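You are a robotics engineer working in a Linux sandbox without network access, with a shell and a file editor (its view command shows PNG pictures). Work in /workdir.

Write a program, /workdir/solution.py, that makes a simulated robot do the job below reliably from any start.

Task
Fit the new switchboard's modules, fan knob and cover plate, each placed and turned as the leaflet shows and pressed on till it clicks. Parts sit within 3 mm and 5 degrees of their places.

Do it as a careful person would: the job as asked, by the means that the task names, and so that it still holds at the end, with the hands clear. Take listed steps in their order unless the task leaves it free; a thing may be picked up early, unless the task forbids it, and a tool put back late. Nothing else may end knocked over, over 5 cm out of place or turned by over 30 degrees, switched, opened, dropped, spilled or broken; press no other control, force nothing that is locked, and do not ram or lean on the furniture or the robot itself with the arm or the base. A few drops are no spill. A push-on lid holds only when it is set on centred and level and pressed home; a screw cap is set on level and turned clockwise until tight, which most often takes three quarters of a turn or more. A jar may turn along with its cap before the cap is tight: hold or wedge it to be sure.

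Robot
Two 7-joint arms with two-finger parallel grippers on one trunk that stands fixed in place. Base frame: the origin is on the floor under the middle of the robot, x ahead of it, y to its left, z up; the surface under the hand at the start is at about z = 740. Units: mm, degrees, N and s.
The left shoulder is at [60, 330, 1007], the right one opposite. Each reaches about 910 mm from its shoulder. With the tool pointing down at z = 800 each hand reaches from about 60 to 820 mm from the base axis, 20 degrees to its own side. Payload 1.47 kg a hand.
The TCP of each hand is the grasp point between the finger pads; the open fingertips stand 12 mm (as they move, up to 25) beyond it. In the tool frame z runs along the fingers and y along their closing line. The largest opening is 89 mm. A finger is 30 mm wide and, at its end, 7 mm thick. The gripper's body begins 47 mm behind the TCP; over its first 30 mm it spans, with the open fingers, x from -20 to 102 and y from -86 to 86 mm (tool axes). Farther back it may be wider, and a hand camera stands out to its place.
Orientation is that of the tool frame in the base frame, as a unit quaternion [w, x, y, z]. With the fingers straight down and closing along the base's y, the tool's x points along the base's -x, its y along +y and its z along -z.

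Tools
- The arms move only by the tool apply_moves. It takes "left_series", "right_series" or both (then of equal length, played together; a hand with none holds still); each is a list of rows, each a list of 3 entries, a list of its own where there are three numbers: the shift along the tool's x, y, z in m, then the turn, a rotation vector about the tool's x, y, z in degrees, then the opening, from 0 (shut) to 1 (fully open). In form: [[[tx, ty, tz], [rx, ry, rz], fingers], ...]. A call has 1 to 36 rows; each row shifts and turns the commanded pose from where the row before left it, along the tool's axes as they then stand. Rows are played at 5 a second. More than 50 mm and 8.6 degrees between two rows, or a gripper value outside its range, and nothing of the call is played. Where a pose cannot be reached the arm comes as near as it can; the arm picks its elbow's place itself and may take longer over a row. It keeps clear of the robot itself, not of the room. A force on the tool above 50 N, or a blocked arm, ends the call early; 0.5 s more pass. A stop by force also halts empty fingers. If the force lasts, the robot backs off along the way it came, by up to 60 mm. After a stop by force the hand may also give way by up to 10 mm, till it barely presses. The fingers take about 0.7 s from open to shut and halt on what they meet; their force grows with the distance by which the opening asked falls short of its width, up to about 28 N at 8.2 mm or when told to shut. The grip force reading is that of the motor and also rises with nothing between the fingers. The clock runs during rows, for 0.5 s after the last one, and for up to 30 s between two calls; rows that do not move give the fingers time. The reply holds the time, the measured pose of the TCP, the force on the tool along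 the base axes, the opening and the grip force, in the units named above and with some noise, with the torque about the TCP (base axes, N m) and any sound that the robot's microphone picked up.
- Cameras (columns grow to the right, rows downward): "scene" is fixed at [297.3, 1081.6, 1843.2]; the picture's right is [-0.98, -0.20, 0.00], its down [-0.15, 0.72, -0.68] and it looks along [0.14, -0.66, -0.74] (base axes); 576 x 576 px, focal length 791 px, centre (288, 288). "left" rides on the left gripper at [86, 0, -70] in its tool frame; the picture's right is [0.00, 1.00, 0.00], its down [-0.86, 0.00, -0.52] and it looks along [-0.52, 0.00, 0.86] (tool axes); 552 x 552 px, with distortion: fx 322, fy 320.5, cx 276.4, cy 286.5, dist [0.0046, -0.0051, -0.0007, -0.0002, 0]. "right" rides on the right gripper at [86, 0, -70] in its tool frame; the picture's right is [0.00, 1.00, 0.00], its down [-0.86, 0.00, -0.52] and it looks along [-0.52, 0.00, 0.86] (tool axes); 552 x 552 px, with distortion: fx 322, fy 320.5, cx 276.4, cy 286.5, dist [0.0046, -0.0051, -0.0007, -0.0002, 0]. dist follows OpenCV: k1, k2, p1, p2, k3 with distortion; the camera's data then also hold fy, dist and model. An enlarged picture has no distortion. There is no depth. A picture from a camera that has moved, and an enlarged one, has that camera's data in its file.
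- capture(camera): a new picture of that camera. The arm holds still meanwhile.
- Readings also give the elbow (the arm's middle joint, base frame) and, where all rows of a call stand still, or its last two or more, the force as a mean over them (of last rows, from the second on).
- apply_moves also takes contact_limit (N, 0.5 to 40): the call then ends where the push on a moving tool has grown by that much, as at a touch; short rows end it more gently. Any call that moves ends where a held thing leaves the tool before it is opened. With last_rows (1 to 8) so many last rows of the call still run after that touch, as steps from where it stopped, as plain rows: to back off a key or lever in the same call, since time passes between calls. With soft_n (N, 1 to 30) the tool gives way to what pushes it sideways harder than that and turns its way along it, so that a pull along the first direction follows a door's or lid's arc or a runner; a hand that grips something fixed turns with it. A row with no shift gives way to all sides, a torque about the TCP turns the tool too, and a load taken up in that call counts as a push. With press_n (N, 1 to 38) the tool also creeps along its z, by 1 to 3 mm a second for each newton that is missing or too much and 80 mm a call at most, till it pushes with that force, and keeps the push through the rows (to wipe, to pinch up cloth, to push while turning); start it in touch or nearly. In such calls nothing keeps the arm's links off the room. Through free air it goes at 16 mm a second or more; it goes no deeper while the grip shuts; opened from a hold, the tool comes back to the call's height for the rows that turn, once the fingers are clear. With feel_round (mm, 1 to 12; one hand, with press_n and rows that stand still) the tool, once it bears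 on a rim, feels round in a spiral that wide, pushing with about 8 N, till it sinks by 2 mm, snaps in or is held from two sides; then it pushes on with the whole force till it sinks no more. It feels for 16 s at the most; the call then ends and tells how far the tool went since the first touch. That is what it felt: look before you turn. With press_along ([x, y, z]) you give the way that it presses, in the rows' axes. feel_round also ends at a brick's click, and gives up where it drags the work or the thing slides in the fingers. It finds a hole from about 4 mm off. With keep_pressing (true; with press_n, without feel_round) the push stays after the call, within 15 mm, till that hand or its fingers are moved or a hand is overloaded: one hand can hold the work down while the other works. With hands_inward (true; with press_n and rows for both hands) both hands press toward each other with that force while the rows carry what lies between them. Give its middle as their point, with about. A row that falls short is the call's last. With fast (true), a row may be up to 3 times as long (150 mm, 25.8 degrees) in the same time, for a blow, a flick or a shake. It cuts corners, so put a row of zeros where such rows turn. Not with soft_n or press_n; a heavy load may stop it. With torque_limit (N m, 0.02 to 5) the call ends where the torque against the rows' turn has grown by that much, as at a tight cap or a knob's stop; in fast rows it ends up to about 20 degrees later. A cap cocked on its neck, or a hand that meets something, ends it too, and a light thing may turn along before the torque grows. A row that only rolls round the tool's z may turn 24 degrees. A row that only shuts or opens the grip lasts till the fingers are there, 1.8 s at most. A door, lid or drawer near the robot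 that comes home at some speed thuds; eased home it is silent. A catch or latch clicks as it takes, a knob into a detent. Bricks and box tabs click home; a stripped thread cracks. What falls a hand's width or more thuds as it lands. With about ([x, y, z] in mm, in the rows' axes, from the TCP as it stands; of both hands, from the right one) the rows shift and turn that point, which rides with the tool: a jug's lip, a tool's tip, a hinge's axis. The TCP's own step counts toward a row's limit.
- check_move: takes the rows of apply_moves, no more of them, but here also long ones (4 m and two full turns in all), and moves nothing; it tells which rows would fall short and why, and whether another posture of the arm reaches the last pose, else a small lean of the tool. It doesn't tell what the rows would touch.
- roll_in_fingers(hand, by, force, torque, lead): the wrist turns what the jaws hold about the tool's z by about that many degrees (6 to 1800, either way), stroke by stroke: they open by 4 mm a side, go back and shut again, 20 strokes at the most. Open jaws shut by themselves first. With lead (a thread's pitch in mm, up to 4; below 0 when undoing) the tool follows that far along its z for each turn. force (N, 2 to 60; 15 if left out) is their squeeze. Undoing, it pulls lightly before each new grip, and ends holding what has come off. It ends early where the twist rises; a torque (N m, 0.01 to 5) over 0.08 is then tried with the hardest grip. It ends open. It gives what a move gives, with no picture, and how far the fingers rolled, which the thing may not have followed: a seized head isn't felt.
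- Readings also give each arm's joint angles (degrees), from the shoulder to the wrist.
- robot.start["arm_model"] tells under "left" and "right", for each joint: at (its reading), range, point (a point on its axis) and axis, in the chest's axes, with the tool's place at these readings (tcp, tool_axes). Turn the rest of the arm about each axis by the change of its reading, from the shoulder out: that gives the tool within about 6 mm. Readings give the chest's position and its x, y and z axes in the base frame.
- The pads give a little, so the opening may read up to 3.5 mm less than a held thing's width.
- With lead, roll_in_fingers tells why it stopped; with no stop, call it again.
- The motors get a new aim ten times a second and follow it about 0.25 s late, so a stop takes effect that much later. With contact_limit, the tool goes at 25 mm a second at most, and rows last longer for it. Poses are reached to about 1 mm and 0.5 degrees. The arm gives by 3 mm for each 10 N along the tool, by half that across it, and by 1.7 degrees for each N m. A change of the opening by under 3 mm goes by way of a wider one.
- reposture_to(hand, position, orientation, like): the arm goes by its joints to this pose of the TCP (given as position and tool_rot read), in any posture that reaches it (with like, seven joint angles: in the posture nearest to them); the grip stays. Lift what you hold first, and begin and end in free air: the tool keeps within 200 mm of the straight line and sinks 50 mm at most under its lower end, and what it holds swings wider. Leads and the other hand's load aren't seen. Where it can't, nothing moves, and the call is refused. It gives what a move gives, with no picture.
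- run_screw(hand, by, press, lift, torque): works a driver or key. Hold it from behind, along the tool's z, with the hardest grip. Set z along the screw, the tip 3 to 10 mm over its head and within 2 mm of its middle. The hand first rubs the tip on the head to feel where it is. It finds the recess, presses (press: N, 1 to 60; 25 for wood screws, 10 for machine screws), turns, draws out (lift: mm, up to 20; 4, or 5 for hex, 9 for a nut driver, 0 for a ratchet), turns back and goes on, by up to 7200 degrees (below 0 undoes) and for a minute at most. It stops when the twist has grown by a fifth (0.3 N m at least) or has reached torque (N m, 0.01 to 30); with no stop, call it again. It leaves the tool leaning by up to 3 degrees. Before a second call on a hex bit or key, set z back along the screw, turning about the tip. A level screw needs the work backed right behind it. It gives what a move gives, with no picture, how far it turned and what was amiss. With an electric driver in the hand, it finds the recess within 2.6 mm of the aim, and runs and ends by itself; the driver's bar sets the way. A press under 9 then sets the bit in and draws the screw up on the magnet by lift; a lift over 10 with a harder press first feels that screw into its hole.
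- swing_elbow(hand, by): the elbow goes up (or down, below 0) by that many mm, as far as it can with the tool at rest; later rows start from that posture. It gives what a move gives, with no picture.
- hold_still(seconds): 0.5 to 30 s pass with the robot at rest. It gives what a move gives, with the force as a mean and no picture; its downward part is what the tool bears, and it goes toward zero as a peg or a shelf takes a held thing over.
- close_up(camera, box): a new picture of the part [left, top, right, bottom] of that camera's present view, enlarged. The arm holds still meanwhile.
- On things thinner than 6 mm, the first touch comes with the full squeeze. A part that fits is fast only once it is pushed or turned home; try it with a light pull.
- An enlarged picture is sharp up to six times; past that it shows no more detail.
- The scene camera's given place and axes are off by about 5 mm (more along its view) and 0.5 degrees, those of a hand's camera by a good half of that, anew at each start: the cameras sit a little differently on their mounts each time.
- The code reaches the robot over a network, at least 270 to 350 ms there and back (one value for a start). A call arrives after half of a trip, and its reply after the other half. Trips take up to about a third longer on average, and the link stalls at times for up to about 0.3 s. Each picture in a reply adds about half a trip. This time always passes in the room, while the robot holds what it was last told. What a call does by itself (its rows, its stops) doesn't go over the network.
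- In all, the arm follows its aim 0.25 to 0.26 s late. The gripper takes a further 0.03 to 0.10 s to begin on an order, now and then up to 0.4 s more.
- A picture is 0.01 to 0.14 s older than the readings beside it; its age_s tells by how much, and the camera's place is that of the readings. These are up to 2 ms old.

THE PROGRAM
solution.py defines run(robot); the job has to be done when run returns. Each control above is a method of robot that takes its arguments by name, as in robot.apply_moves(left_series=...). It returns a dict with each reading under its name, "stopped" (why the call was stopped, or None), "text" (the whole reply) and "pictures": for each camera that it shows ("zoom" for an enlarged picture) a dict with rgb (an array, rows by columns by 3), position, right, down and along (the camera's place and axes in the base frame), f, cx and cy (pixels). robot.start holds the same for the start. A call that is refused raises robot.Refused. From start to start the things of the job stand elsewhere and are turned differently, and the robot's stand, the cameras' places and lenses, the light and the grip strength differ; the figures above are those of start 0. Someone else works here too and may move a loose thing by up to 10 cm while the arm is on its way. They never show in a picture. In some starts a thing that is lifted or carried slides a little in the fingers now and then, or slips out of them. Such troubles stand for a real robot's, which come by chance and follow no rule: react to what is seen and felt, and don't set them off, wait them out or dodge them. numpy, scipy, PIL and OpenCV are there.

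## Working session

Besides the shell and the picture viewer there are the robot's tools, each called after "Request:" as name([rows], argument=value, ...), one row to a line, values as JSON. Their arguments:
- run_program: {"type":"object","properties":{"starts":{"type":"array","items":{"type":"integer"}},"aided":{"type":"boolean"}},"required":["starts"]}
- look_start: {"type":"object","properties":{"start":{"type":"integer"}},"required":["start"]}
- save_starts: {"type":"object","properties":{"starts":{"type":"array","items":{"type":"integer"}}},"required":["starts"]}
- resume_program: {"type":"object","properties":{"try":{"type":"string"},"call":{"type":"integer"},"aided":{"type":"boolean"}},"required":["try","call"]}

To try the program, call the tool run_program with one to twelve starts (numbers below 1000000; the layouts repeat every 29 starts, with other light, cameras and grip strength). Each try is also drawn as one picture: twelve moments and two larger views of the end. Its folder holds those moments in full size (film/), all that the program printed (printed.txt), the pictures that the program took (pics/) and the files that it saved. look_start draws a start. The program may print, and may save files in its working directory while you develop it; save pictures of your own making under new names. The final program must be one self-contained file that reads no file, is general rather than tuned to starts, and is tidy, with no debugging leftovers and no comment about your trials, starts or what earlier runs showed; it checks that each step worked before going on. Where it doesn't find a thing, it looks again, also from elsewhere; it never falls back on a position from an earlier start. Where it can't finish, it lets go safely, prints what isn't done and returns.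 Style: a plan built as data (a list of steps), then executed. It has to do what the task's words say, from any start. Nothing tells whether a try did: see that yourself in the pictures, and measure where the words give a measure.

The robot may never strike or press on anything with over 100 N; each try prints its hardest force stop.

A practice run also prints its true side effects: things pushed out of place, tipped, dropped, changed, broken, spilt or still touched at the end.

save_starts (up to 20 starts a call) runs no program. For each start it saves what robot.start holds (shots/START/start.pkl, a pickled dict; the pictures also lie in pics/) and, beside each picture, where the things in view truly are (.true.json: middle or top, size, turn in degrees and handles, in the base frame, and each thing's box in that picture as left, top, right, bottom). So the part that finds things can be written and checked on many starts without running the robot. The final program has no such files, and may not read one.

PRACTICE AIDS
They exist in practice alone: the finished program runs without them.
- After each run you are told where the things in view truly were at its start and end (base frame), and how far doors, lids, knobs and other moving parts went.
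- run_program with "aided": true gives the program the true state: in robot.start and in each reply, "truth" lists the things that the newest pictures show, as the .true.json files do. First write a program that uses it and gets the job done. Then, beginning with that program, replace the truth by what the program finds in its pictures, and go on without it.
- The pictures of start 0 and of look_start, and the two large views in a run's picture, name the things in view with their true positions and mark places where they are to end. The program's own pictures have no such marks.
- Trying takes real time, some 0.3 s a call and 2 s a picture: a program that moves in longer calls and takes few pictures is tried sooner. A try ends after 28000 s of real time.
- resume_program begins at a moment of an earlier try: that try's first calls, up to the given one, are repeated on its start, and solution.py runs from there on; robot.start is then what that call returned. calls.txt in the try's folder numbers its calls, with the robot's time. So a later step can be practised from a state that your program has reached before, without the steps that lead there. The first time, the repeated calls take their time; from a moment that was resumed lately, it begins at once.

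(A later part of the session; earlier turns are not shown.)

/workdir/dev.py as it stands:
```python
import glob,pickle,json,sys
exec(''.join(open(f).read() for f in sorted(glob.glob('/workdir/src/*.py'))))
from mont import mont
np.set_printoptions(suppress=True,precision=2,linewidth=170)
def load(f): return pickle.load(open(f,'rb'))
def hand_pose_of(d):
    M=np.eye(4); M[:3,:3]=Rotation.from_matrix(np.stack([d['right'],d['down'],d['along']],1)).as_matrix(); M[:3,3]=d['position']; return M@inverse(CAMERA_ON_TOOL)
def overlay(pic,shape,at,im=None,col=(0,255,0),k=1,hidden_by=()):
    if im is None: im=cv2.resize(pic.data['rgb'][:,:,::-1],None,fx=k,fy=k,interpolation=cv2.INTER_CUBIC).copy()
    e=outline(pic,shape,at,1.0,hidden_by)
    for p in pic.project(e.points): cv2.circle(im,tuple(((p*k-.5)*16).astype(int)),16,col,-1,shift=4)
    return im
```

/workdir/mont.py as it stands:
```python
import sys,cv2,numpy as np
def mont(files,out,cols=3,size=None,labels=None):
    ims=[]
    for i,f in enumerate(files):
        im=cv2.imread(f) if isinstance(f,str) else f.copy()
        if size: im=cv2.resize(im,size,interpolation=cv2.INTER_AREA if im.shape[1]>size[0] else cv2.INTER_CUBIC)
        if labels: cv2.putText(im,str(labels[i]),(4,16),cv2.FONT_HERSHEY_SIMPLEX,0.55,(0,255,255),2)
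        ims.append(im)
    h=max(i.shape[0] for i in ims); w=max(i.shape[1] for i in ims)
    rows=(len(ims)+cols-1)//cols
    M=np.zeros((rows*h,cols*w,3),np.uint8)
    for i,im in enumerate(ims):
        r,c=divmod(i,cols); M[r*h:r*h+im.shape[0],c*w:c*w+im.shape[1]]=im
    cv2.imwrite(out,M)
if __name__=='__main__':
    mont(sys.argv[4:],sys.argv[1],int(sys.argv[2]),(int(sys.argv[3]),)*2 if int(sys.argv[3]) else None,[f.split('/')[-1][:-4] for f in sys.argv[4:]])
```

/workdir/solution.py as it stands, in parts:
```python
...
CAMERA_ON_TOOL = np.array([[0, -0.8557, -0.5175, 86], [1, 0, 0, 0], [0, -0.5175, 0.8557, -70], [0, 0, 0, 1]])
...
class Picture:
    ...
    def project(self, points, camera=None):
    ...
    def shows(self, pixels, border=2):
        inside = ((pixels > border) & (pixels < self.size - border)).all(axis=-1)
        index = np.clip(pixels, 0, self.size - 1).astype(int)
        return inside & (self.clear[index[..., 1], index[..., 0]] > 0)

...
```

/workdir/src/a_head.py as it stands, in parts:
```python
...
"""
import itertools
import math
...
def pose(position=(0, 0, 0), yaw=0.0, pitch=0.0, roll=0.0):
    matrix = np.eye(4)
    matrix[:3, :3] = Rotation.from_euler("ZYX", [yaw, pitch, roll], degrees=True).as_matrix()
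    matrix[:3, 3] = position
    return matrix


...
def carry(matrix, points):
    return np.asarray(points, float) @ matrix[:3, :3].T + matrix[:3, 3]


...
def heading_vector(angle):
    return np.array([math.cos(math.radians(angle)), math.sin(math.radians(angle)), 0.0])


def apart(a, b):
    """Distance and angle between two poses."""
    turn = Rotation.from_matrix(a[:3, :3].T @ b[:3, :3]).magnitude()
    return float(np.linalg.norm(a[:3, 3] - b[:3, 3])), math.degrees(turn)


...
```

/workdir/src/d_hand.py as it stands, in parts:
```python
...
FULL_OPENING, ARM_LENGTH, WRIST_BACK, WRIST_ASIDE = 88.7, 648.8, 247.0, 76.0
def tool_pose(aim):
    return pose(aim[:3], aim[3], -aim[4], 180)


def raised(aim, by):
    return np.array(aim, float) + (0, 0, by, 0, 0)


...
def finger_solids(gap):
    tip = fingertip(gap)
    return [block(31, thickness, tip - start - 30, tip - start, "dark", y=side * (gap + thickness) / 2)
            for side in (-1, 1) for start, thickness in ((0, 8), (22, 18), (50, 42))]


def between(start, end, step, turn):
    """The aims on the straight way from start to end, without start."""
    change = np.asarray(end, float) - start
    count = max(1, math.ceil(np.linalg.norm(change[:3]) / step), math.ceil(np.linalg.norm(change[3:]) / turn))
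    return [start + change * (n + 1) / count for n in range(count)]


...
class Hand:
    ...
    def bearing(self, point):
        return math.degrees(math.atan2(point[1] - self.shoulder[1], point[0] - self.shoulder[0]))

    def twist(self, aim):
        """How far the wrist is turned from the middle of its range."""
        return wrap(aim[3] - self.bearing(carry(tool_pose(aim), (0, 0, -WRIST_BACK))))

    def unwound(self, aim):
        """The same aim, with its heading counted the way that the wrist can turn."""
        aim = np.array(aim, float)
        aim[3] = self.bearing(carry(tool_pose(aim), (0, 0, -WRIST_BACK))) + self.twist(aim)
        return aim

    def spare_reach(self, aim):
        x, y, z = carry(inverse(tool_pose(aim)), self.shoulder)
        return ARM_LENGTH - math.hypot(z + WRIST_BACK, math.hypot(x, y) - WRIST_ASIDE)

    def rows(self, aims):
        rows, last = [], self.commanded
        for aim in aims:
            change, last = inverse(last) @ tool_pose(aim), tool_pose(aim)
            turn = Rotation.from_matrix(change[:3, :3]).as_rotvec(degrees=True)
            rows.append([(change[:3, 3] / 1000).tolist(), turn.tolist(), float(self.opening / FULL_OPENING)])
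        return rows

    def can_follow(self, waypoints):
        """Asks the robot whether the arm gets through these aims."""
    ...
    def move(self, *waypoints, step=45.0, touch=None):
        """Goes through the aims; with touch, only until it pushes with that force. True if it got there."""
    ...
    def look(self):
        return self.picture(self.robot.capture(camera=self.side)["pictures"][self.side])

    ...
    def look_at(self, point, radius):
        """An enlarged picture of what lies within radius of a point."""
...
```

View /workdir/tmp/m.png

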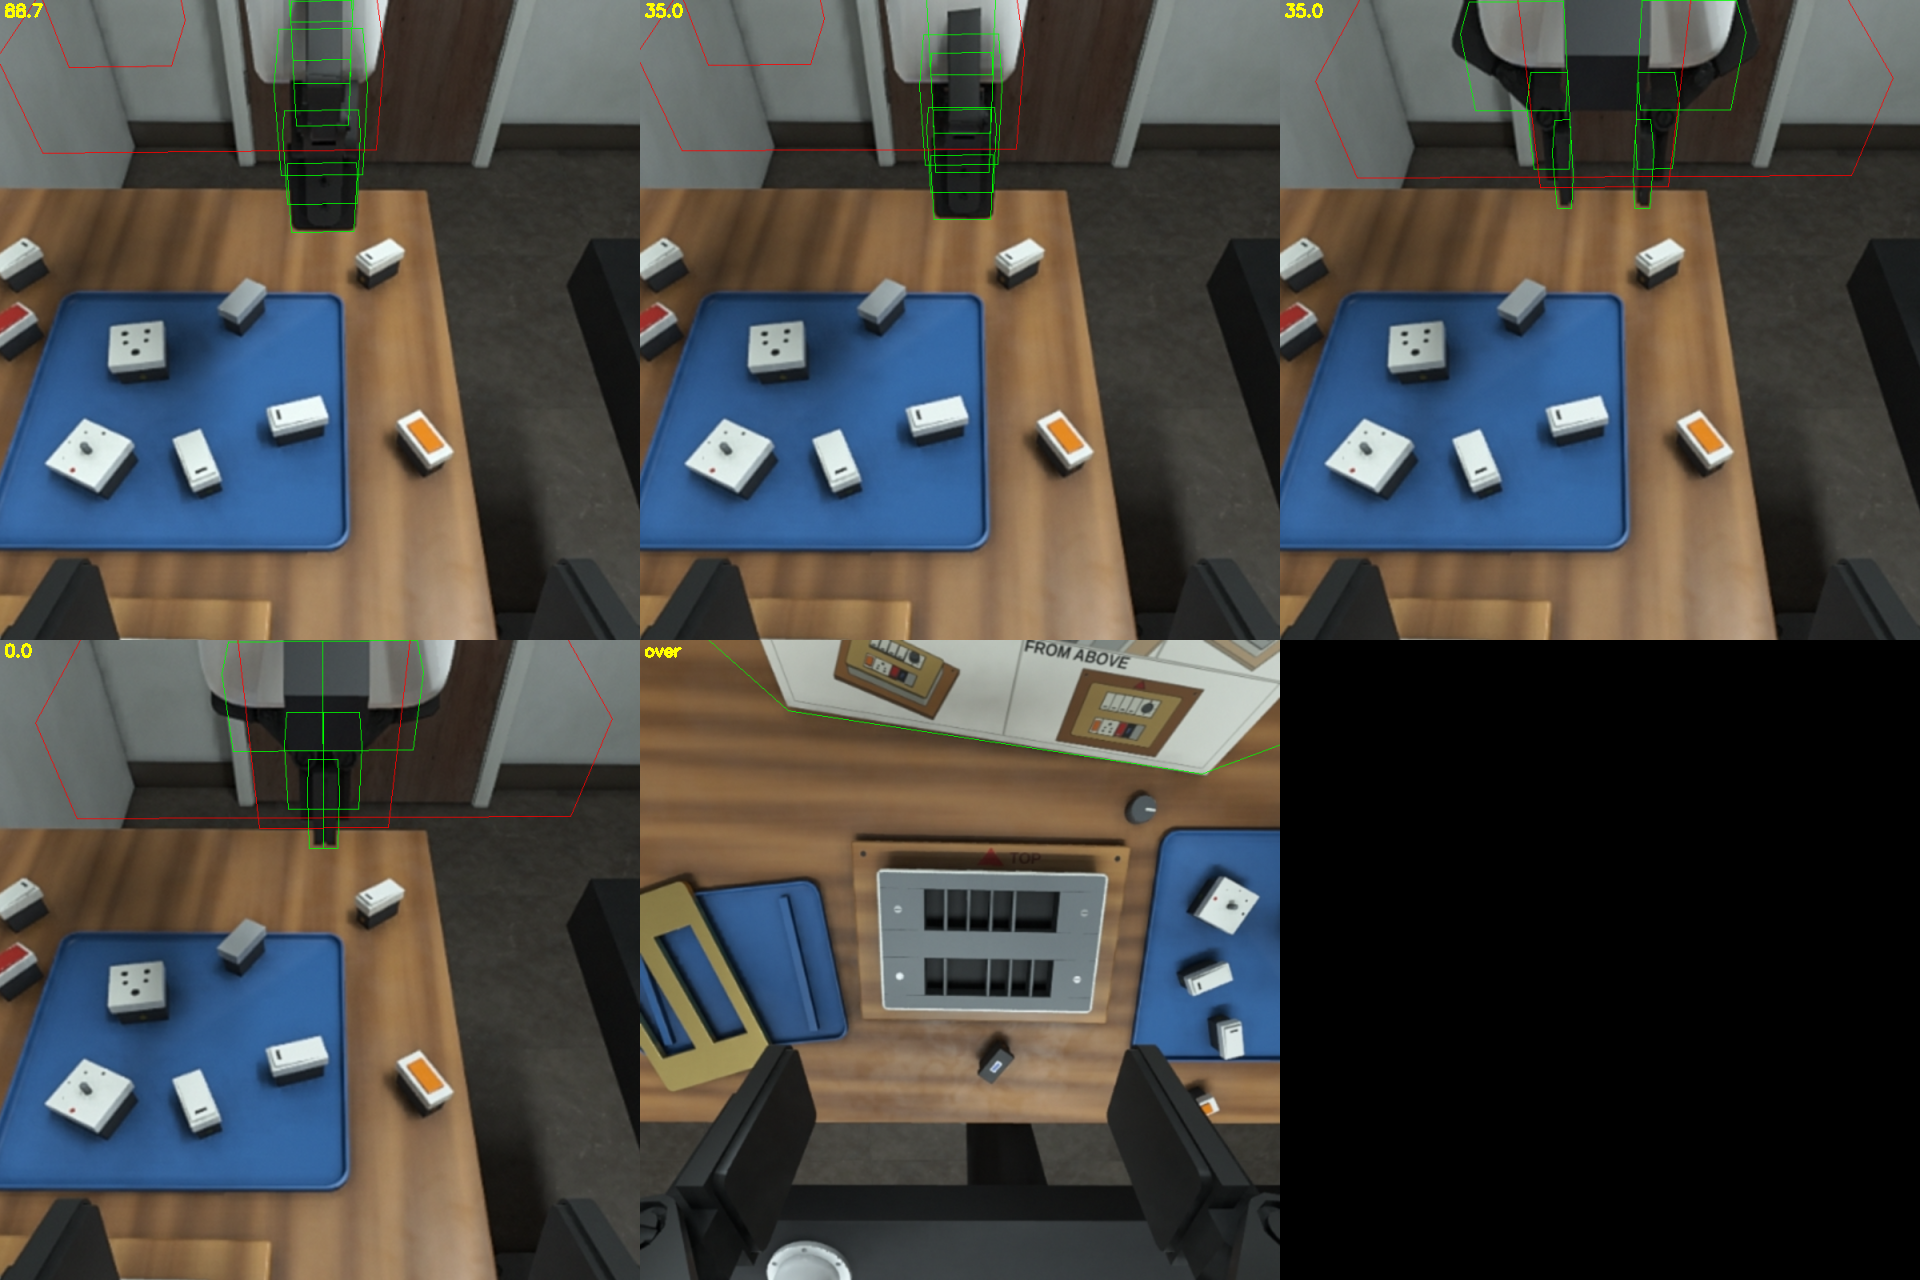

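```bash
cd /workdir && cat > src/b_shapes.py <<'E'
# ---------------------------------------------------------------- shapes
# A shape is a list of convex solids from the bottom up. Its y axis points to the board's TOP.

class Solid:
    def __init__(self, outline, low, high, paint, slope=0.0):
        self.paint = paint
        self.flat = high - low < 0.2
        self.corners = np.array([(x, y, z) for x, y in outline for z in (low, high + slope * y)], float)
        self.planes = np.unique(ConvexHull(self.corners).equations.round(6), axis=0)

    def moved(self, matrix):
        other = Solid.__new__(Solid)
        normals = self.planes[:, :3] @ matrix[:3, :3].T
        other.paint, other.flat, other.corners = self.paint, self.flat, carry(matrix, self.corners)
        other.planes = np.column_stack([normals, self.planes[:, 3] - normals @ matrix[:3, 3]])
        return other

    def distance(self, points):
        """How far the nearest of the points is outside (never more than it truly is)."""
        return float((self.planes[:, :3] @ points.T + self.planes[:, 3:]).max(axis=0).min())


def block(width, length, low, high, paint=None, x=0.0, y=0.0, slope=0.0):
    outline = [(x + i * width / 2, y + j * length / 2) for i, j in ((-1, -1), (1, -1), (1, 1), (-1, 1))]
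    return Solid(outline, low, high, paint, slope)


def disc(diameter, low, high, paint, x=0.0, y=0.0):
    outline = [(x, y) + heading_vector(a)[:2] * diameter / 2 for a in range(0, 360, 15)]
    return Solid(outline, low, high, paint)


def placed(shape, matrix):
    return [solid.moved(matrix) for solid in shape]


def corners_of(shape):
    return np.concatenate([solid.corners for solid in shape])


PITCH, ROW, BODY, FACE, BOX_HEIGHT, TRAY_FLOOR, TRAY_RIM = 22.5, 34.5, 20.0, 28.9, 54.0, 4.0, 11.5


@dataclass(frozen=True)
class Kind:
    shape: list
    widths: tuple        # between the fingers, when they close along its x or its y
    waist: float         # the height at which they hold it
    top: float           # the height at which it is pressed
    turns: tuple = (0,)  # yaws at which it looks and fits the same


def module(units, paint, details, top=FACE, turns=(0,)):
    width = units * PITCH - 0.65
    shape = [block(width - 2.5, 39.7, 0, BODY + 0.3, "dark"), block(width, 44.55, BODY + 0.3, FACE, paint)]
    return Kind(shape + details, (width, 44.55), 25.0, top, turns)


def dots(paint, *spots):
    return [disc(size, FACE, FACE + 0.1, paint, x, y) for x, y, size in spots]


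def paddle(paint, dash):
    return [block(18.1, 39.6, FACE, 30.8, paint, slope=-0.057), block(8.9, 2.9, 32.3, 32.4, dash, y=-14.65)]


KINDS = {
    "rocker": module(1, "light", paddle("light", "dark"), 31.5),
    "power": module(1, "light", paddle("red", "light"), 31.5),
    "indicator": module(1, "light", [block(14.85, 29.8, FACE, 30.9, "orange")], 31.5, (0, 180)),
    "charger": module(1, "dark", [block(6.7, 14.7, FACE, FACE + 0.1, "light"),
                                  block(4.4, 12.45, FACE + 0.1, FACE + 0.2, "blue")], turns=(0, 180)),
    "blank": module(1, "light", [], turns=(0, 180)),
    "socket": module(2, "light", dots("dark", (0, 10.75, 7.5), (-8.5, -1, 4.7), (8.5, -1, 4.7),
                                      (-9.5, -11.55, 5.9), (9.5, -11.55, 5.9))),
    "regulator": module(2, "light", dots("red", (0, 17.9, 3.9)) + dots("dark", (12.65, -12.65, 2.3), (0, -17.9, 2.9))
                        + [disc(5.9, FACE, 38.3, "grey")]),
    "knob": Kind([disc(26.3, 0, 14.9, "grey"), block(2.05, 9.7, 14.9, 15, "light", y=7.45)], (26.3, 26.3), 11.0, 15.0),
    "cover": Kind([block(44, 147, 7.3, 7.8, "gold", x=x) for x in (-90.5, 90.5)]
                  + [block(225, length, 7.3, 7.8, "gold", y=y) for y, length in ((-65.5, 16), (0, 23), (65.5, 16))],
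                  (None, 23.0), 5.5, 8.0, (0, 180)),
}
LEAFLET = Solid([(-210, 0), (210, 0), (210, 155), (-210, 155)], 0, 3, "light", slope=1.72)
LEAFLET_FOOT = Solid([(-210, 0), (210, 0), (210, 30), (-210, 30)], 0, 3, "light", slope=1.72)
BOX_BASE = block(290, 200, -BOX_HEIGHT, -38)
BOX_HOUSING = block(222.3, 144.5, -38, -0.2, "light")


@dataclass(frozen=True)
class Step:
    """A part and its place: x and y from the middle of the box's top, z of the part's underside."""
    kind: str
    place: tuple


def slot(kind, row, first, units=1):
    return Step(kind, ((first + units / 2 - 3) * PITCH, row * ROW, -BODY))


PLAN = [
    slot("rocker", 1, 0), slot("rocker", 1, 1), slot("rocker", 1, 2), slot("rocker", 1, 3),
    slot("regulator", 1, 4, 2),
    slot("socket", -1, 1, 2), slot("indicator", -1, 0),
    slot("power", -1, 3),
    slot("blank", -1, 5), slot("charger", -1, 4),
    Step("knob", (2 * PITCH, ROW, FACE - BODY)),
    Step("cover", (0.0, 0.0, 0.0)),
]


def standing_out(step):
    """What shows of a fitted part, in the box's frame."""
    shape = KINDS[step.kind].shape
    return placed(shape[1:] if step.place[2] < 0 else shape, pose(step.place))


def box_shape(done):
    """The box with the parts of these steps in it."""
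    holes = [block(KINDS[step.kind].widths[0] - 1.95, 40.85, -0.1, 0, "dark", *step.place[:2])
             for step in PLAN if step.place[2] < 0 and step not in done]
    parts = sorted((solid for step in done for solid in standing_out(step)), key=lambda s: s.corners[:, 2].min())
    return [BOX_HOUSING, block(218.2, 140.1, -0.2, -0.1, "grey")] + holes + parts


E
cat > src/e_bench.py <<'E'
# ---------------------------------------------------------------- what stands where, and ways round it

TABLE_HEIGHT = 740.0
HAND_BODY = [block(46, 96, -77, -43), block(80, 124, -200, -68), block(72, 64, -125, -52, x=76), block(124, 124, -320, -200)]


def skin(solid, step):
    """Points all over a block."""
    low, high = solid.corners.min(axis=0), solid.corners.max(axis=0)
    ticks = [np.linspace(a, b, math.ceil((b - a) / step) + 1) for a, b in zip(low, high)]
    grid = np.array(list(itertools.product(*ticks)))
    return grid[(np.isclose(grid, low) | np.isclose(grid, high)).any(axis=1)]


@functools.lru_cache(maxsize=None)
def hand_points(gap):
    fingers = finger_solids(gap)
    return np.concatenate([skin(solid, step) for solid, step in zip(fingers + HAND_BODY, (5, 10, 15) * 2 + (20, 20, 20, 40))])


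def clearance(aim, points, obstacles):
    points = carry(tool_pose(aim), points)
    return min(solid.distance(points) for solid in obstacles)


@dataclass(eq=False)
class Thing:
    kind: str
    pose: np.ndarray

    @property
    def middle(self):
        return carry(self.pose, (0, 0, KINDS[self.kind].waist))

    @property
    def upright(self):
        return self.pose[2, 2] > 0.96


class Bench:
    """What is known of the table and the things on it."""

    def __init__(self):
        self.table, self.box, self.leaflet = TABLE_HEIGHT, None, None
        self.things, self.rims, self.done = [], [], []

    def obstacles(self, without=None):
        solids = [block(4000, 4000, 0, self.table)] + self.rims
        if self.leaflet is not None:
            solids.append(LEAFLET.moved(self.leaflet @ pose((0, -12, 0))))
        if self.box is not None:
            solids += placed([BOX_BASE] + box_shape(self.done), self.box)
        for thing in self.things:
            if thing is not without:
                solids += placed(KINDS[thing.kind].shape, thing.pose)
        return [solid for solid in solids if not solid.flat]


def route(hand, start, end, points, obstacles):
    """Waypoints from start to end that keep these points of the tool clear, or None."""
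    margin = min(12, clearance(start, points, obstacles) - 1, clearance(end, points, obstacles) - 1)
    spare = min(8, hand.spare_reach(start) - 1, hand.spare_reach(end) - 1)
    for lift, hub_reach in itertools.product((0, 30, 60, 110, 180, 260), (None, 560, 450)):
        level = min(start[2], end[2]) + lift
        first, last = [raised(aim, max(level - aim[2], 0)) for aim in (start, end)]
        waypoints = [first, last, end]
        if hub_reach:
            hub = hand.shoulder + hub_reach * heading_vector(hand.bearing((start + end) / 2))
            hub[0], hub[2] = max(hub[0], 420), (first[2] + last[2]) / 2
            waypoints[1:1] = [np.r_[hub, aim[3:]] for aim in (start, end)]
        aims = [aim for a, b in zip([start] + waypoints, waypoints) for aim in between(a, b, 25, 12)]
        if all(hand.spare_reach(aim) > spare for aim in aims) and all(clearance(aim, points, obstacles) > margin for aim in aims):
            return [b for a, b in zip([start] + waypoints, waypoints) if not np.allclose(a, b)] or [end]
    return None


def viewpoints(hand, point, distance, obstacles, swings=(0, -30, 30, -60, 60), leans=(20, 35, 50)):
    """Aims from which the hand's camera sees a point past the fingers, the most direct ones first."""
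    sight = np.array([-math.sin(math.radians(20)), 0, math.cos(math.radians(20))])
    for lean, swing in itertools.product(leans, swings):
        heading = hand.bearing(point) + swing
        tcp = point - carry(tool_pose((0, 0, 0, heading, lean)), CAMERA_ON_TOOL[:3, 3] + distance * sight)
        aim = hand.unwound((*tcp, heading, lean))
        if hand.comfortable(aim, 25) and clearance(aim, hand_points(FULL_OPENING), obstacles) > 20:
            yield aim


E
python3 - <<'E'
import re
p='/workdir/src/a_head.py'; s=open(p).read(); s=s.replace("import itertools","import functools\nimport itertools"); open(p,'w').write(s)
p='/workdir/src/d_hand.py'; s=open(p).read()
s=s.replace('''    def rows(self, aims):''','''    def comfortable(self, aim, spare):
        """Is the aim well within the arm's reach, not too close in, and away from the wrist's stop?"""
        wrist = carry(tool_pose(aim), (0, 0, -WRIST_BACK))
        return self.spare_reach(aim) > spare and wrist[0] > 230 and abs(self.twist(aim)) < 150

    def rows(self, aims):''')
open(p,'w').write(s)
E
cat > exp.py <<'E'
import pickle
def run(robot):
    L,R=Hand(robot,'left'),Hand(robot,'right'); B=Bench(); T={}
    def note(r):
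        for t in r.get('truth',[]): T[(t['name'],tuple(t['centre']))]=t
    note(robot.start)
    cap,cu=robot.capture,robot.close_up
    def capture(**k): r=cap(**k); note(r); return r
    def close_up(**k): r=cu(**k); note(r); return r
    robot.capture,robot.close_up=capture,close_up
    D={}
    def keep(n,pic): D[n]=dict(data=pic.data,hand=pic.hand_pose)
    def th(n): return [t for t in T.values() if n in t['name']]
    def go(H,aim):
        w=route(H,H.aim,aim,hand_points(FULL_OPENING),B.obstacles())
        if w is None: print('noroute',H.side,aim.round()); return False
        if not H.can_follow(w): print('cannot',H.side,aim.round(),round(H.spare_reach(aim))); return False
        ok=H.move(*w)
        if not ok: print('short',H.side,aim.round())
        return ok
    def view(H,p,d):
        for a in viewpoints(H,np.array(p,float),d,B.obstacles()):
            if go(H,a): return True
        print('noview',H.side,p)
    def park(H): go(H,H.unwound([340,H.shoulder[1]*1.45,1020,0,10]))
    seen=set()
    def zooms(H,pic,tag,rad):
        for k,t in list(T.items()):
            if ('module' in t['name'] and 'tray' not in t['name'] or 'knob' in t['name']) and k not in seen:
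                px=pic.project(np.array(t['centre']))
                if pic.shows(px,30) and np.linalg.norm(px-(276,230))<rad:
                    seen.add(k); keep(f'part{len(seen)}',H.look_at(np.array(t['centre'])+np.random.uniform(-8,8,3),60))
    park(R)
    view(L,(580,80,740),420); keep('L0',L.look())
    b=th('grid')[0]; B.box=pose((*b['centre'][:2],794),b['yaw']); keep('boxzoom',L.look_at(B.box[:3,3],150))
    view(L,(600,400,740),420); keep('L1',L.look())
    l=th('leaflet')
    if l: l=l[0]; B.leaflet=pose((*l['centre'][:2],740),l['yaw'])@pose((0,-96.5,0)); print('leaflet',l['centre'],l['yaw'],l['size'])
    c=th('cover plate')
    if c: keep('coverzoom',L.look_at(np.array(c[0]['centre']),160))
    view(L,(740,40,740),420); p=L.look(); keep('L2',p); zooms(L,p,'L2',130)
    if l: keep('leaflet',L.look_at(carry(B.leaflet,(105,35,60)),90))
    for H in (L,R):
        opts=list(viewpoints(H,B.box[:3,3],230,B.obstacles(),range(-90,91,30),(0,20,35,50)))
        used=[]
        while opts and len(used)<4:
            i=int(np.argmax([min([apart(tool_pose(a),tool_pose(u))[1] for u in used] or [abs(H.twist(a))]) for a in opts])); a=opts.pop(i)
            if go(H,a): used.append(a); keep(f'cal{H.side}{len(used)}',H.look_at(B.box[:3,3],115))
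        print(H.side,[(round(H.twist(u)),round(u[4])) for u in used])
        if H is L: park(L)
    for i,pt in enumerate([(540,-60,740),(540,-360,740),(770,-300,740)]):
        if view(R,pt,420): p=R.look(); keep(f'R{i}',p); zooms(R,p,f'R{i}',170 if i<2 else 400)
    D['truth']=list(T.values()); print(len(seen),'parts')
    pickle.dump(D,open('data.pkl','wb'))
E
cat src/*.py exp.py > solution.py; python3 -c "
import solution,time,numpy as np
print(len(solution.hand_points(30)))"
```

```text
928
```

Request:
run_program(starts=[1,18], aided=true)

```text
start 1: the program ran to its end; ended at 82 s after 59 calls; force stops 0; side effects: none; picture: runs/015_start1/film.png
truly, at the start (base frame, mm): grid box middle [696.0, 124.0, 767.0], turned -91.0 degrees; rocker module middle [856.0, -196.0, 756.0], turned -111.0 degrees; rocker module middle [772.0, -122.0, 760.0], turned 98.0 degrees; rocker module middle [676.0, -408.0, 756.0], turned -113.0 degrees; rocker module middle [534.0, 124.0, 756.0], turned 86.0 degrees; regulator module middle [820.0, -389.0, 760.0], turned 107.0 degrees; indicator module middle [593.0, -165.0, 760.0], turned 81.0 degrees; socket module middle [743.0, -240.0, 759.0], turned -120.0 degrees; power module middle [683.0, -109.0, 760.0], turned 179.0 degrees; charger module middle [498.0, -160.0, 755.0], turned 1.0 degrees; blank module middle [495.0, 12.0, 755.0], turned -76.0 degrees; fan knob middle [473.0, -71.0, 747.0], turned 121.0 degrees; cover plate middle [611.0, 429.0, 756.0], turned 33.0 degrees; module tray middle [665.0, -190.0, 745.0], turned -90.0 degrees
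truly, at the end (base frame, mm): grid box middle [696.0, 124.0, 767.0], turned -91.0 degrees; rocker module middle [856.0, -196.0, 756.0], turned -111.0 degrees; rocker module middle [772.0, -122.0, 760.0], turned 98.0 degrees; rocker module middle [676.0, -408.0, 756.0], turned -113.0 degrees; rocker module middle [534.0, 124.0, 756.0], turned 86.0 degrees; regulator module middle [820.0, -389.0, 760.0], turned 107.0 degrees; indicator module middle [593.0, -165.0, 760.0], turned 81.0 degrees; socket module middle [743.0, -240.0, 759.0], turned -120.0 degrees; power module middle [683.0, -109.0, 760.0], turned 179.0 degrees; charger module middle [498.0, -160.0, 755.0], turned 1.0 degrees; blank module middle [495.0, 12.0, 755.0], turned -76.0 degrees; fan knob middle [473.0, -71.0, 747.0], turned 121.0 degrees; cover plate middle [611.0, 429.0, 756.0], turned 33.0 degrees; module tray middle [665.0, -190.0, 745.0], turned -90.0 degrees; cover tray middle [651.0, 449.0, 746.0], turned -82.0 degrees
left [(-91, 0), (91, 0), (0, 50), (-30, 0)]
right [(-83, 50), (83, 50), (0, 20), (-41, 35)]
11 parts

start 18: the program ran to its end; ended at 77 s after 59 calls; force stops 0; side effects: none; picture: runs/015_start18/film.png
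truly, at the start (base frame, mm): grid box middle [644.0, 161.0, 767.0], turned -90.0 degrees; rocker module middle [524.0, -361.0, 756.0], turned -43.0 degrees; rocker module middle [685.0, -181.0, 760.0], turned 15.0 degrees; rocker module middle [532.0, -178.0, 760.0], turned 152.0 degrees; rocker module middle [460.0, 36.0, 756.0], turned -16.0 degrees; regulator module middle [704.0, -74.0, 764.0], turned -47.0 degrees; indicator module middle [416.0, -67.0, 756.0], turned -169.0 degrees; socket module middle [547.0, -48.0, 759.0], turned -173.0 degrees; power module middle [782.0, -269.0, 751.0], turned -167.0 degrees; charger module middle [789.0, -138.0, 755.0], turned 104.0 degrees; blank module middle [738.0, -347.0, 755.0], turned -139.0 degrees; fan knob middle [810.0, -216.0, 747.0], turned 96.0 degrees; cover plate middle [533.0, 541.0, 756.0], turned 28.0 degrees; cover tray middle [569.0, 517.0, 746.0], turned -65.0 degrees
truly, at the end (base frame, mm): grid box middle [644.0, 161.0, 767.0], turned -90.0 degrees; rocker module middle [524.0, -361.0, 756.0], turned -43.0 degrees; rocker module middle [685.0, -181.0, 760.0], turned 15.0 degrees; rocker module middle [532.0, -178.0, 760.0], turned 152.0 degrees; rocker module middle [460.0, 36.0, 756.0], turned -16.0 degrees; regulator module middle [704.0, -74.0, 764.0], turned -47.0 degrees; indicator module middle [416.0, -67.0, 756.0], turned -169.0 degrees; socket module middle [547.0, -48.0, 759.0], turned -173.0 degrees; power module middle [782.0, -269.0, 751.0], turned -167.0 degrees; charger module middle [789.0, -138.0, 755.0], turned 104.0 degrees; blank module middle [738.0, -347.0, 755.0], turned -139.0 degrees; fan knob middle [810.0, -216.0, 747.0], turned 96.0 degrees; cover plate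 middle [533.0, 541.0, 756.0], turned 28.0 degrees; cover tray middle [569.0, 517.0, 746.0], turned -65.0 degrees; module tray middle [615.0, -140.0, 745.0], turned -90.0 degrees
left [(-117, 50), (91, 0), (0, 20), (-61, 0)]
right [(83, 50), (-77, 35), (0, 20), (42, 35)]
11 parts
```

Request:
run_program(starts=[33,69,101,15,135,24,170,28], aided=true)

```text
start 33: the program ran to its end; ended at 71 s after 59 calls; force stops 0; side effects: none; picture: runs/016_start33/film.png
truly, at the start (base frame, mm): grid box middle [733.0, 103.0, 767.0], turned -175.0 degrees; rocker module middle [726.0, -69.0, 756.0], turned -12.0 degrees; rocker module middle [889.0, -282.0, 756.0], turned 126.0 degrees; rocker module middle [607.0, -152.0, 760.0], turned 25.0 degrees; rocker module middle [775.0, -253.0, 760.0], turned -178.0 degrees; regulator module middle [757.0, -328.0, 764.0], turned -83.0 degrees; indicator module middle [772.0, -424.0, 756.0], turned 55.0 degrees; socket module middle [682.0, -468.0, 755.0], turned -75.0 degrees; power module middle [741.0, -155.0, 760.0], turned -78.0 degrees; charger module middle [531.0, -198.0, 755.0], turned 169.0 degrees; blank module middle [565.0, -439.0, 755.0], turned -85.0 degrees; fan knob middle [538.0, -297.0, 747.0], turned 17.0 degrees; cover plate middle [675.0, 444.0, 756.0], turned 93.0 degrees; module tray middle [715.0, -240.0, 745.0], turned -90.0 degrees
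truly, at the end (base frame, mm): grid box middle [733.0, 103.0, 767.0], turned -175.0 degrees; rocker module middle [726.0, -69.0, 756.0], turned -12.0 degrees; rocker module middle [889.0, -282.0, 756.0], turned 126.0 degrees; rocker module middle [607.0, -152.0, 760.0], turned 25.0 degrees; rocker module middle [775.0, -253.0, 760.0], turned -178.0 degrees; regulator module middle [757.0, -328.0, 764.0], turned -83.0 degrees; indicator module middle [772.0, -424.0, 756.0], turned 55.0 degrees; socket module middle [682.0, -468.0, 755.0], turned -75.0 degrees; power module middle [741.0, -155.0, 760.0], turned -78.0 degrees; charger module middle [531.0, -198.0, 755.0], turned 169.0 degrees; blank module middle [565.0, -439.0, 755.0], turned -85.0 degrees; fan knob middle [538.0, -297.0, 747.0], turned 17.0 degrees; cover plate middle [675.0, 444.0, 756.0], turned 93.0 degrees; module tray middle [715.0, -240.0, 745.0], turned -90.0 degrees
left [(-85, 50), (71, 20), (0, 35), (-37, 20)]
right [(-46, 50), (36, 20), (0, 35), (46, 50)]
11 parts

start 69: the program ran to its end; ended at 87 s after 61 calls; force stops 0; side effects: none; picture: runs/016_start69/film.png
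truly, at the start (base frame, mm): grid box middle [696.0, 119.0, 767.0], turned -92.0 degrees; rocker module middle [700.0, -378.0, 756.0], turned -55.0 degrees; rocker module middle [524.0, -32.0, 756.0], turned -93.0 degrees; rocker module middle [739.0, -273.0, 760.0], turned 110.0 degrees; rocker module middle [605.0, -85.0, 760.0], turned 172.0 degrees; regulator module middle [586.0, -251.0, 764.0], turned -122.0 degrees; indicator module middle [841.0, -165.0, 756.0], turned -128.0 degrees; socket module middle [792.0, -393.0, 755.0], turned -43.0 degrees; power module middle [477.0, -208.0, 756.0], turned -73.0 degrees; charger module middle [492.0, 123.0, 755.0], turned 142.0 degrees; blank module middle [499.0, -368.0, 755.0], turned -78.0 degrees; fan knob middle [737.0, -118.0, 751.0], turned -152.0 degrees; cover plate middle [714.0, 513.0, 756.0], turned -165.0 degrees; module tray middle [665.0, -190.0, 745.0], turned -90.0 degrees
truly, at the end (base frame, mm): grid box middle [696.0, 119.0, 767.0], turned -92.0 degrees; rocker module middle [700.0, -378.0, 756.0], turned -55.0 degrees; rocker module middle [524.0, -32.0, 756.0], turned -93.0 degrees; rocker module middle [739.0, -273.0, 760.0], turned 110.0 degrees; rocker module middle [605.0, -85.0, 760.0], turned 172.0 degrees; regulator module middle [586.0, -251.0, 764.0], turned -122.0 degrees; indicator module middle [841.0, -165.0, 756.0], turned -128.0 degrees; socket module middle [792.0, -393.0, 755.0], turned -43.0 degrees; power module middle [477.0, -208.0, 756.0], turned -73.0 degrees; charger module middle [492.0, 123.0, 755.0], turned 142.0 degrees; blank module middle [499.0, -368.0, 755.0], turned -78.0 degrees; fan knob middle [737.0, -118.0, 751.0], turned -152.0 degrees; cover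 plate middle [714.0, 513.0, 756.0], turned -165.0 degrees; module tray middle [665.0, -190.0, 745.0], turned -90.0 degrees; cover tray middle [681.0, 430.0, 746.0], turned -91.0 degrees
left [(91, 0), (-91, 0), (0, 50), (-30, 0)]
right [(-83, 50), (83, 50), (0, 20), (-41, 35)]
short right [ 713. -302. 1065.    2.   20.]
11 parts

start 101: the program ran to its end; ended at 75 s after 59 calls; force stops 0; side effects: none; picture: runs/016_start101/film.png
truly, at the start (base frame, mm): grid box middle [630.0, 65.0, 767.0], turned -90.0 degrees; rocker module middle [684.0, -290.0, 760.0], turned -47.0 degrees; rocker module middle [485.0, 35.0, 756.0], turned 12.0 degrees; rocker module middle [708.0, -130.0, 760.0], turned 96.0 degrees; rocker module middle [805.0, -215.0, 756.0], turned 158.0 degrees; regulator module middle [493.0, -434.0, 760.0], turned -125.0 degrees; indicator module middle [681.0, -399.0, 756.0], turned -50.0 degrees; socket module middle [432.0, -178.0, 755.0], turned -111.0 degrees; power module middle [726.0, -229.0, 760.0], turned 96.0 degrees; charger module middle [664.0, -460.0, 755.0], turned -150.0 degrees; blank module middle [633.0, -198.0, 759.0], turned 151.0 degrees; fan knob middle [788.0, 174.0, 747.0], turned -49.0 degrees; cover plate middle [654.0, 337.0, 756.0], turned -155.0 degrees; module tray middle [615.0, -240.0, 745.0], turned -90.0 degrees
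truly, at the end (base frame, mm): grid box middle [630.0, 65.0, 767.0], turned -90.0 degrees; rocker module middle [684.0, -290.0, 760.0], turned -47.0 degrees; rocker module middle [485.0, 35.0, 756.0], turned 12.0 degrees; rocker module middle [708.0, -130.0, 760.0], turned 96.0 degrees; rocker module middle [805.0, -215.0, 756.0], turned 158.0 degrees; regulator module middle [493.0, -434.0, 760.0], turned -125.0 degrees; indicator module middle [681.0, -399.0, 756.0], turned -50.0 degrees; socket module middle [432.0, -178.0, 755.0], turned -111.0 degrees; power module middle [726.0, -229.0, 760.0], turned 96.0 degrees; charger module middle [664.0, -460.0, 755.0], turned -150.0 degrees; blank module middle [633.0, -198.0, 759.0], turned 151.0 degrees; fan knob middle [788.0, 174.0, 747.0], turned -49.0 degrees; cover plate middle [654.0, 337.0, 756.0], turned -155.0 degrees; module tray middle [615.0, -240.0, 745.0], turned -90.0 degrees; cover tray middle [620.0, 370.0, 746.0], turned -90.0 degrees
left [(110, 35), (-91, 0), (0, 20), (-89, 50)]
right [(-86, 50), (71, 20), (0, 35), (-37, 20)]
11 parts

start 15: the program ran to its end; ended at 69 s after 59 calls; force stops 0; side effects: none; picture: runs/016_start15/film.png
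truly, at the start (base frame, mm): grid box middle [690.0, 71.0, 767.0], turned -88.0 degrees; rocker module middle [486.0, -179.0, 756.0], turned -53.0 degrees; rocker module middle [508.0, -443.0, 756.0], turned 13.0 degrees; rocker module middle [526.0, -6.0, 756.0], turned 44.0 degrees; rocker module middle [608.0, -435.0, 756.0], turned -58.0 degrees; regulator module middle [837.0, -229.0, 760.0], turned -122.0 degrees; indicator module middle [772.0, -253.0, 760.0], turned -11.0 degrees; socket module middle [486.0, -315.0, 755.0], turned -60.0 degrees; power module middle [698.0, -148.0, 760.0], turned 31.0 degrees; charger module middle [695.0, -308.0, 759.0], turned 56.0 degrees; blank module middle [745.0, -438.0, 755.0], turned -159.0 degrees; fan knob middle [861.0, -400.0, 747.0], turned -70.0 degrees; cover plate middle [588.0, 432.0, 756.0], turned 38.0 degrees; cover tray middle [637.0, 400.0, 746.0], turned -82.0 degrees; module tray middle [665.0, -240.0, 745.0], turned -90.0 degrees
truly, at the end (base frame, mm): grid box middle [690.0, 71.0, 767.0], turned -88.0 degrees; rocker module middle [486.0, -179.0, 756.0], turned -53.0 degrees; rocker module middle [508.0, -443.0, 756.0], turned 13.0 degrees; rocker module middle [526.0, -6.0, 756.0], turned 44.0 degrees; rocker module middle [608.0, -435.0, 756.0], turned -58.0 degrees; regulator module middle [837.0, -229.0, 760.0], turned -122.0 degrees; indicator module middle [772.0, -253.0, 760.0], turned -11.0 degrees; socket module middle [486.0, -315.0, 755.0], turned -60.0 degrees; power module middle [698.0, -148.0, 760.0], turned 31.0 degrees; charger module middle [695.0, -308.0, 759.0], turned 56.0 degrees; blank module middle [745.0, -438.0, 755.0], turned -159.0 degrees; fan knob middle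 [861.0, -400.0, 747.0], turned -70.0 degrees; cover plate middle [588.0, 432.0, 756.0], turned 38.0 degrees; module tray middle [665.0, -240.0, 745.0], turned -90.0 degrees; cover tray middle [637.0, 400.0, 746.0], turned -82.0 degrees
left [(87, 50), (-71, 20), (0, 35), (-50, 50)]
right [(-84, 50), (78, 35), (0, 20), (-42, 35)]
11 parts

start 135: the program ran to its end; ended at 73 s after 62 calls; force stops 0; side effects: none; picture: runs/016_start135/film.png
truly, at the start (base frame, mm): grid box middle [673.0, 16.0, 767.0], turned -90.0 degrees; rocker module middle [821.0, -148.0, 756.0], turned -152.0 degrees; rocker module middle [687.0, -383.0, 760.0], turned -141.0 degrees; rocker module middle [483.0, -207.0, 756.0], turned -139.0 degrees; rocker module middle [816.0, -54.0, 756.0], turned -31.0 degrees; regulator module middle [759.0, -240.0, 764.0], turned -59.0 degrees; indicator module middle [581.0, -526.0, 756.0], turned 140.0 degrees; socket module middle [720.0, -499.0, 755.0], turned -20.0 degrees; power module middle [654.0, -210.0, 760.0], turned 129.0 degrees; charger module middle [513.0, -25.0, 755.0], turned -142.0 degrees; blank module middle [481.0, -448.0, 755.0], turned -18.0 degrees; fan knob middle [520.0, -102.0, 747.0], turned 63.0 degrees; cover plate middle [652.0, 307.0, 756.0], turned 174.0 degrees; module tray middle [665.0, -290.0, 745.0], turned -90.0 degrees
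truly, at the end (base frame, mm): grid box middle [673.0, 16.0, 767.0], turned -90.0 degrees; rocker module middle [821.0, -148.0, 756.0], turned -152.0 degrees; rocker module middle [687.0, -383.0, 760.0], turned -141.0 degrees; rocker module middle [483.0, -207.0, 756.0], turned -139.0 degrees; rocker module middle [816.0, -54.0, 756.0], turned -31.0 degrees; regulator module middle [759.0, -240.0, 764.0], turned -59.0 degrees; indicator module middle [581.0, -526.0, 756.0], turned 140.0 degrees; socket module middle [720.0, -499.0, 755.0], turned -20.0 degrees; power module middle [654.0, -210.0, 760.0], turned 129.0 degrees; charger module middle [513.0, -25.0, 755.0], turned -142.0 degrees; blank module middle [481.0, -448.0, 755.0], turned -18.0 degrees; fan knob middle [520.0, -102.0, 747.0], turned 63.0 degrees; cover plate middle [652.0, 307.0, 756.0], turned 174.0 degrees; module tray middle [665.0, -290.0, 745.0], turned -90.0 degrees; cover tray middle [665.0, 341.0, 746.0], turned -79.0 degrees
left [(-86, 50), (71, 20), (0, 35), (50, 50)]
cannot right [624.  45. 929. -31.  20.] 61
cannot right [596.  62. 909. -31.  35.] 95
cannot right [573.  75. 882. -31.  50.] 113
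right [(86, 50), (-37, 20), (37, 20), (0, 50)]
11 parts

start 24: the program ran to its end; ended at 77 s after 59 calls; force stops 0; side effects: none; picture: runs/016_start24/film.png
truly, at the start (base frame, mm): grid box middle [692.0, 5.0, 767.0], turned -88.0 degrees; rocker module middle [853.0, -450.0, 756.0], turned 11.0 degrees; rocker module middle [727.0, -322.0, 760.0], turned -176.0 degrees; rocker module middle [591.0, -258.0, 760.0], turned -127.0 degrees; rocker module middle [766.0, -224.0, 760.0], turned 91.0 degrees; regulator module middle [524.0, 45.0, 760.0], turned 151.0 degrees; indicator module middle [482.0, -85.0, 756.0], turned 118.0 degrees; socket module middle [488.0, -387.0, 755.0], turned -177.0 degrees; power module middle [631.0, -374.0, 760.0], turned 165.0 degrees; charger module middle [459.0, -13.0, 755.0], turned -2.0 degrees; blank module middle [483.0, -473.0, 755.0], turned 130.0 degrees; fan knob middle [569.0, -467.0, 747.0], turned -13.0 degrees; cover plate middle [631.0, 289.0, 756.0], turned 31.0 degrees; module tray middle [665.0, -290.0, 745.0], turned -90.0 degrees; cover tray middle [671.0, 341.0, 746.0], turned -77.0 degrees
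truly, at the end (base frame, mm): grid box middle [692.0, 5.0, 767.0], turned -88.0 degrees; rocker module middle [853.0, -450.0, 756.0], turned 11.0 degrees; rocker module middle [727.0, -322.0, 760.0], turned -176.0 degrees; rocker module middle [591.0, -258.0, 760.0], turned -127.0 degrees; rocker module middle [766.0, -224.0, 760.0], turned 91.0 degrees; regulator module middle [524.0, 45.0, 760.0], turned 151.0 degrees; indicator module middle [482.0, -85.0, 756.0], turned 118.0 degrees; socket module middle [488.0, -387.0, 755.0], turned -177.0 degrees; power module middle [631.0, -374.0, 760.0], turned 165.0 degrees; charger module middle [459.0, -13.0, 755.0], turned -2.0 degrees; blank module middle [483.0, -473.0, 755.0], turned 130.0 degrees; fan knob middle [569.0, -467.0, 747.0], turned -13.0 degrees; cover plate middle [631.0, 289.0, 756.0], turned 31.0 degrees; module tray middle [665.0, -290.0, 745.0], turned -90.0 degrees
left [(-85, 50), (71, 20), (0, 35), (-37, 20)]
short left [ 340.  478. 1020.    0.   10.]
right [(-85, 50), (71, 20), (0, 35), (49, 50)]
11 parts

start 170: the program ran to its end; ended at 78 s after 59 calls; force stops 0; side effects: none; picture: runs/016_start170/film.png
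truly, at the start (base frame, mm): grid box middle [655.0, 91.0, 767.0], turned -170.0 degrees; rocker module middle [641.0, -156.0, 760.0], turned -68.0 degrees; rocker module middle [628.0, -388.0, 756.0], turned 122.0 degrees; rocker module middle [543.0, -72.0, 756.0], turned 85.0 degrees; rocker module middle [560.0, -258.0, 760.0], turned -8.0 degrees; regulator module middle [650.0, -227.0, 764.0], turned 158.0 degrees; indicator module middle [703.0, -282.0, 760.0], turned 1.0 degrees; socket module middle [647.0, -294.0, 759.0], turned 88.0 degrees; power module middle [617.0, -92.0, 756.0], turned 62.0 degrees; charger module middle [763.0, -283.0, 759.0], turned -146.0 degrees; blank module middle [494.0, -337.0, 755.0], turned 7.0 degrees; fan knob middle [829.0, -147.0, 747.0], turned -116.0 degrees; cover plate middle [706.0, 357.0, 755.0], turned 5.0 degrees; module tray middle [665.0, -240.0, 745.0], turned -90.0 degrees
truly, at the end (base frame, mm): grid box middle [655.0, 91.0, 767.0], turned -170.0 degrees; rocker module middle [641.0, -156.0, 760.0], turned -68.0 degrees; rocker module middle [628.0, -388.0, 756.0], turned 122.0 degrees; rocker module middle [543.0, -72.0, 756.0], turned 85.0 degrees; rocker module middle [560.0, -258.0, 760.0], turned -8.0 degrees; regulator module middle [650.0, -227.0, 764.0], turned 158.0 degrees; indicator module middle [703.0, -282.0, 760.0], turned 1.0 degrees; socket module middle [647.0, -294.0, 759.0], turned 88.0 degrees; power module middle [617.0, -92.0, 756.0], turned 62.0 degrees; charger module middle [763.0, -283.0, 759.0], turned -146.0 degrees; blank module middle [494.0, -337.0, 755.0], turned 7.0 degrees; fan knob middle [829.0, -147.0, 747.0], turned -116.0 degrees; cover plate middle [706.0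, 357.0, 755.0], turned 5.0 degrees; module tray middle [665.0, -240.0, 745.0], turned -90.0 degrees; cover tray middle [664.0, 401.0, 746.0], turned -87.0 degrees
left [(-110, 35), (91, 0), (0, 50), (-30, 0)]
right [(-85, 50), (71, 20), (0, 35), (-37, 20)]
11 parts

start 28: the program ran to its end; ended at 89 s after 66 calls; force stops 0; side effects: none; picture: runs/016_start28/film.png
truly, at the start (base frame, mm): grid box middle [478.0, 115.0, 767.0], turned 84.0 degrees; rocker module middle [467.0, -198.0, 760.0], turned -112.0 degrees; rocker module middle [581.0, -107.0, 760.0], turned -71.0 degrees; rocker module middle [390.0, -135.0, 756.0], turned -96.0 degrees; rocker module middle [713.0, 53.0, 756.0], turned 59.0 degrees; regulator module middle [582.0, -263.0, 764.0], turned 18.0 degrees; indicator module middle [748.0, -338.0, 756.0], turned 53.0 degrees; socket module middle [506.0, -133.0, 759.0], turned 24.0 degrees; power module middle [738.0, -144.0, 756.0], turned 9.0 degrees; charger module middle [655.0, -209.0, 759.0], turned -172.0 degrees; blank module middle [444.0, -368.0, 755.0], turned -172.0 degrees; fan knob middle [533.0, -364.0, 747.0], turned 54.0 degrees; cover plate middle [602.0, 502.0, 756.0], turned 128.0 degrees; cover tray middle [528.0, 443.0, 746.0], turned -97.0 degrees
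truly, at the end (base frame, mm): grid box middle [478.0, 115.0, 767.0], turned 84.0 degrees; rocker module middle [467.0, -198.0, 760.0], turned -112.0 degrees; rocker module middle [581.0, -107.0, 760.0], turned -71.0 degrees; rocker module middle [390.0, -135.0, 756.0], turned -96.0 degrees; rocker module middle [713.0, 53.0, 756.0], turned 59.0 degrees; regulator module middle [582.0, -263.0, 764.0], turned 18.0 degrees; indicator module middle [748.0, -338.0, 756.0], turned 53.0 degrees; socket module middle [506.0, -133.0, 759.0], turned 24.0 degrees; power module middle [738.0, -144.0, 756.0], turned 9.0 degrees; charger module middle [655.0, -209.0, 759.0], turned -172.0 degrees; blank module middle [444.0, -368.0, 755.0], turned -172.0 degrees; fan knob middle [533.0, -364.0, 747.0], turned 54.0 degrees; cover plate middle [602.0, 502.0, 756.0], turned 128.0 degrees; cover tray middle [528.0, 443.0, 746.0], turned -97.0 degrees; module tray middle [565.0, -190.0, 745.0], turned -90.0 degrees
leaflet [881.0, 128.0, 873.0] -99.0 [420.0, 193.0, 265.0]
left [(-123, 50), (91, 0), (0, 20), (-61, 0)]
cannot right [543.  53. 909. 137.  35.] 59
cannot right [563.  35. 882. 137.  50.] 35
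right [(-117, 50), (91, 0), (0, 20), (90, 50)]
short right [ 483. -356. 1065.   -4.   20.]
short right [ 493. -329. 1065.  -34.   20.]
11 parts
```

```bash
cd /workdir
tail -25 runs/016_start28/calls.txt | cut -c1-260; cat > tmp/v8.py <<'E'
import sys; sys.path.insert(0,'/workdir')
from dev import *
ims=[];lab=[]
for f in sorted(glob.glob('runs/01[56]_*/data.pkl'))[::2]:
    D=load(f)
    for k in ['L0','L1','L2','R0','R1','R2']:
        ims.append(D[k]['data']['rgb'][:,:,::-1]); lab.append(f.split('/')[1][9:]+k)
mont(ims,'tmp/m.png',6,(320,320),lab)
E
python3 tmp/v8.py
```

```text
42 66.3 s apply_moves
43 66.6 s close_up
44 67.2 s check_move
45 70.6 s apply_moves
46 70.9 s capture
47 71.5 s close_up
48 72.1 s close_up
49 72.7 s close_up
50 73.2 s close_up
51 73.8 s close_up
52 74.5 s close_up
53 75.1 s check_move
54 77.2 s apply_moves
55 77.5 s check_move
56 79.4 s apply_moves
57 79.7 s check_move
58 82.4 s apply_moves
59 82.7 s capture
60 83.4 s close_up
61 84.0 s close_up
62 84.6 s check_move
63 87.4 s apply_moves
64 87.7 s capture
65 88.3 s close_up
66 88.9 s close_up
```

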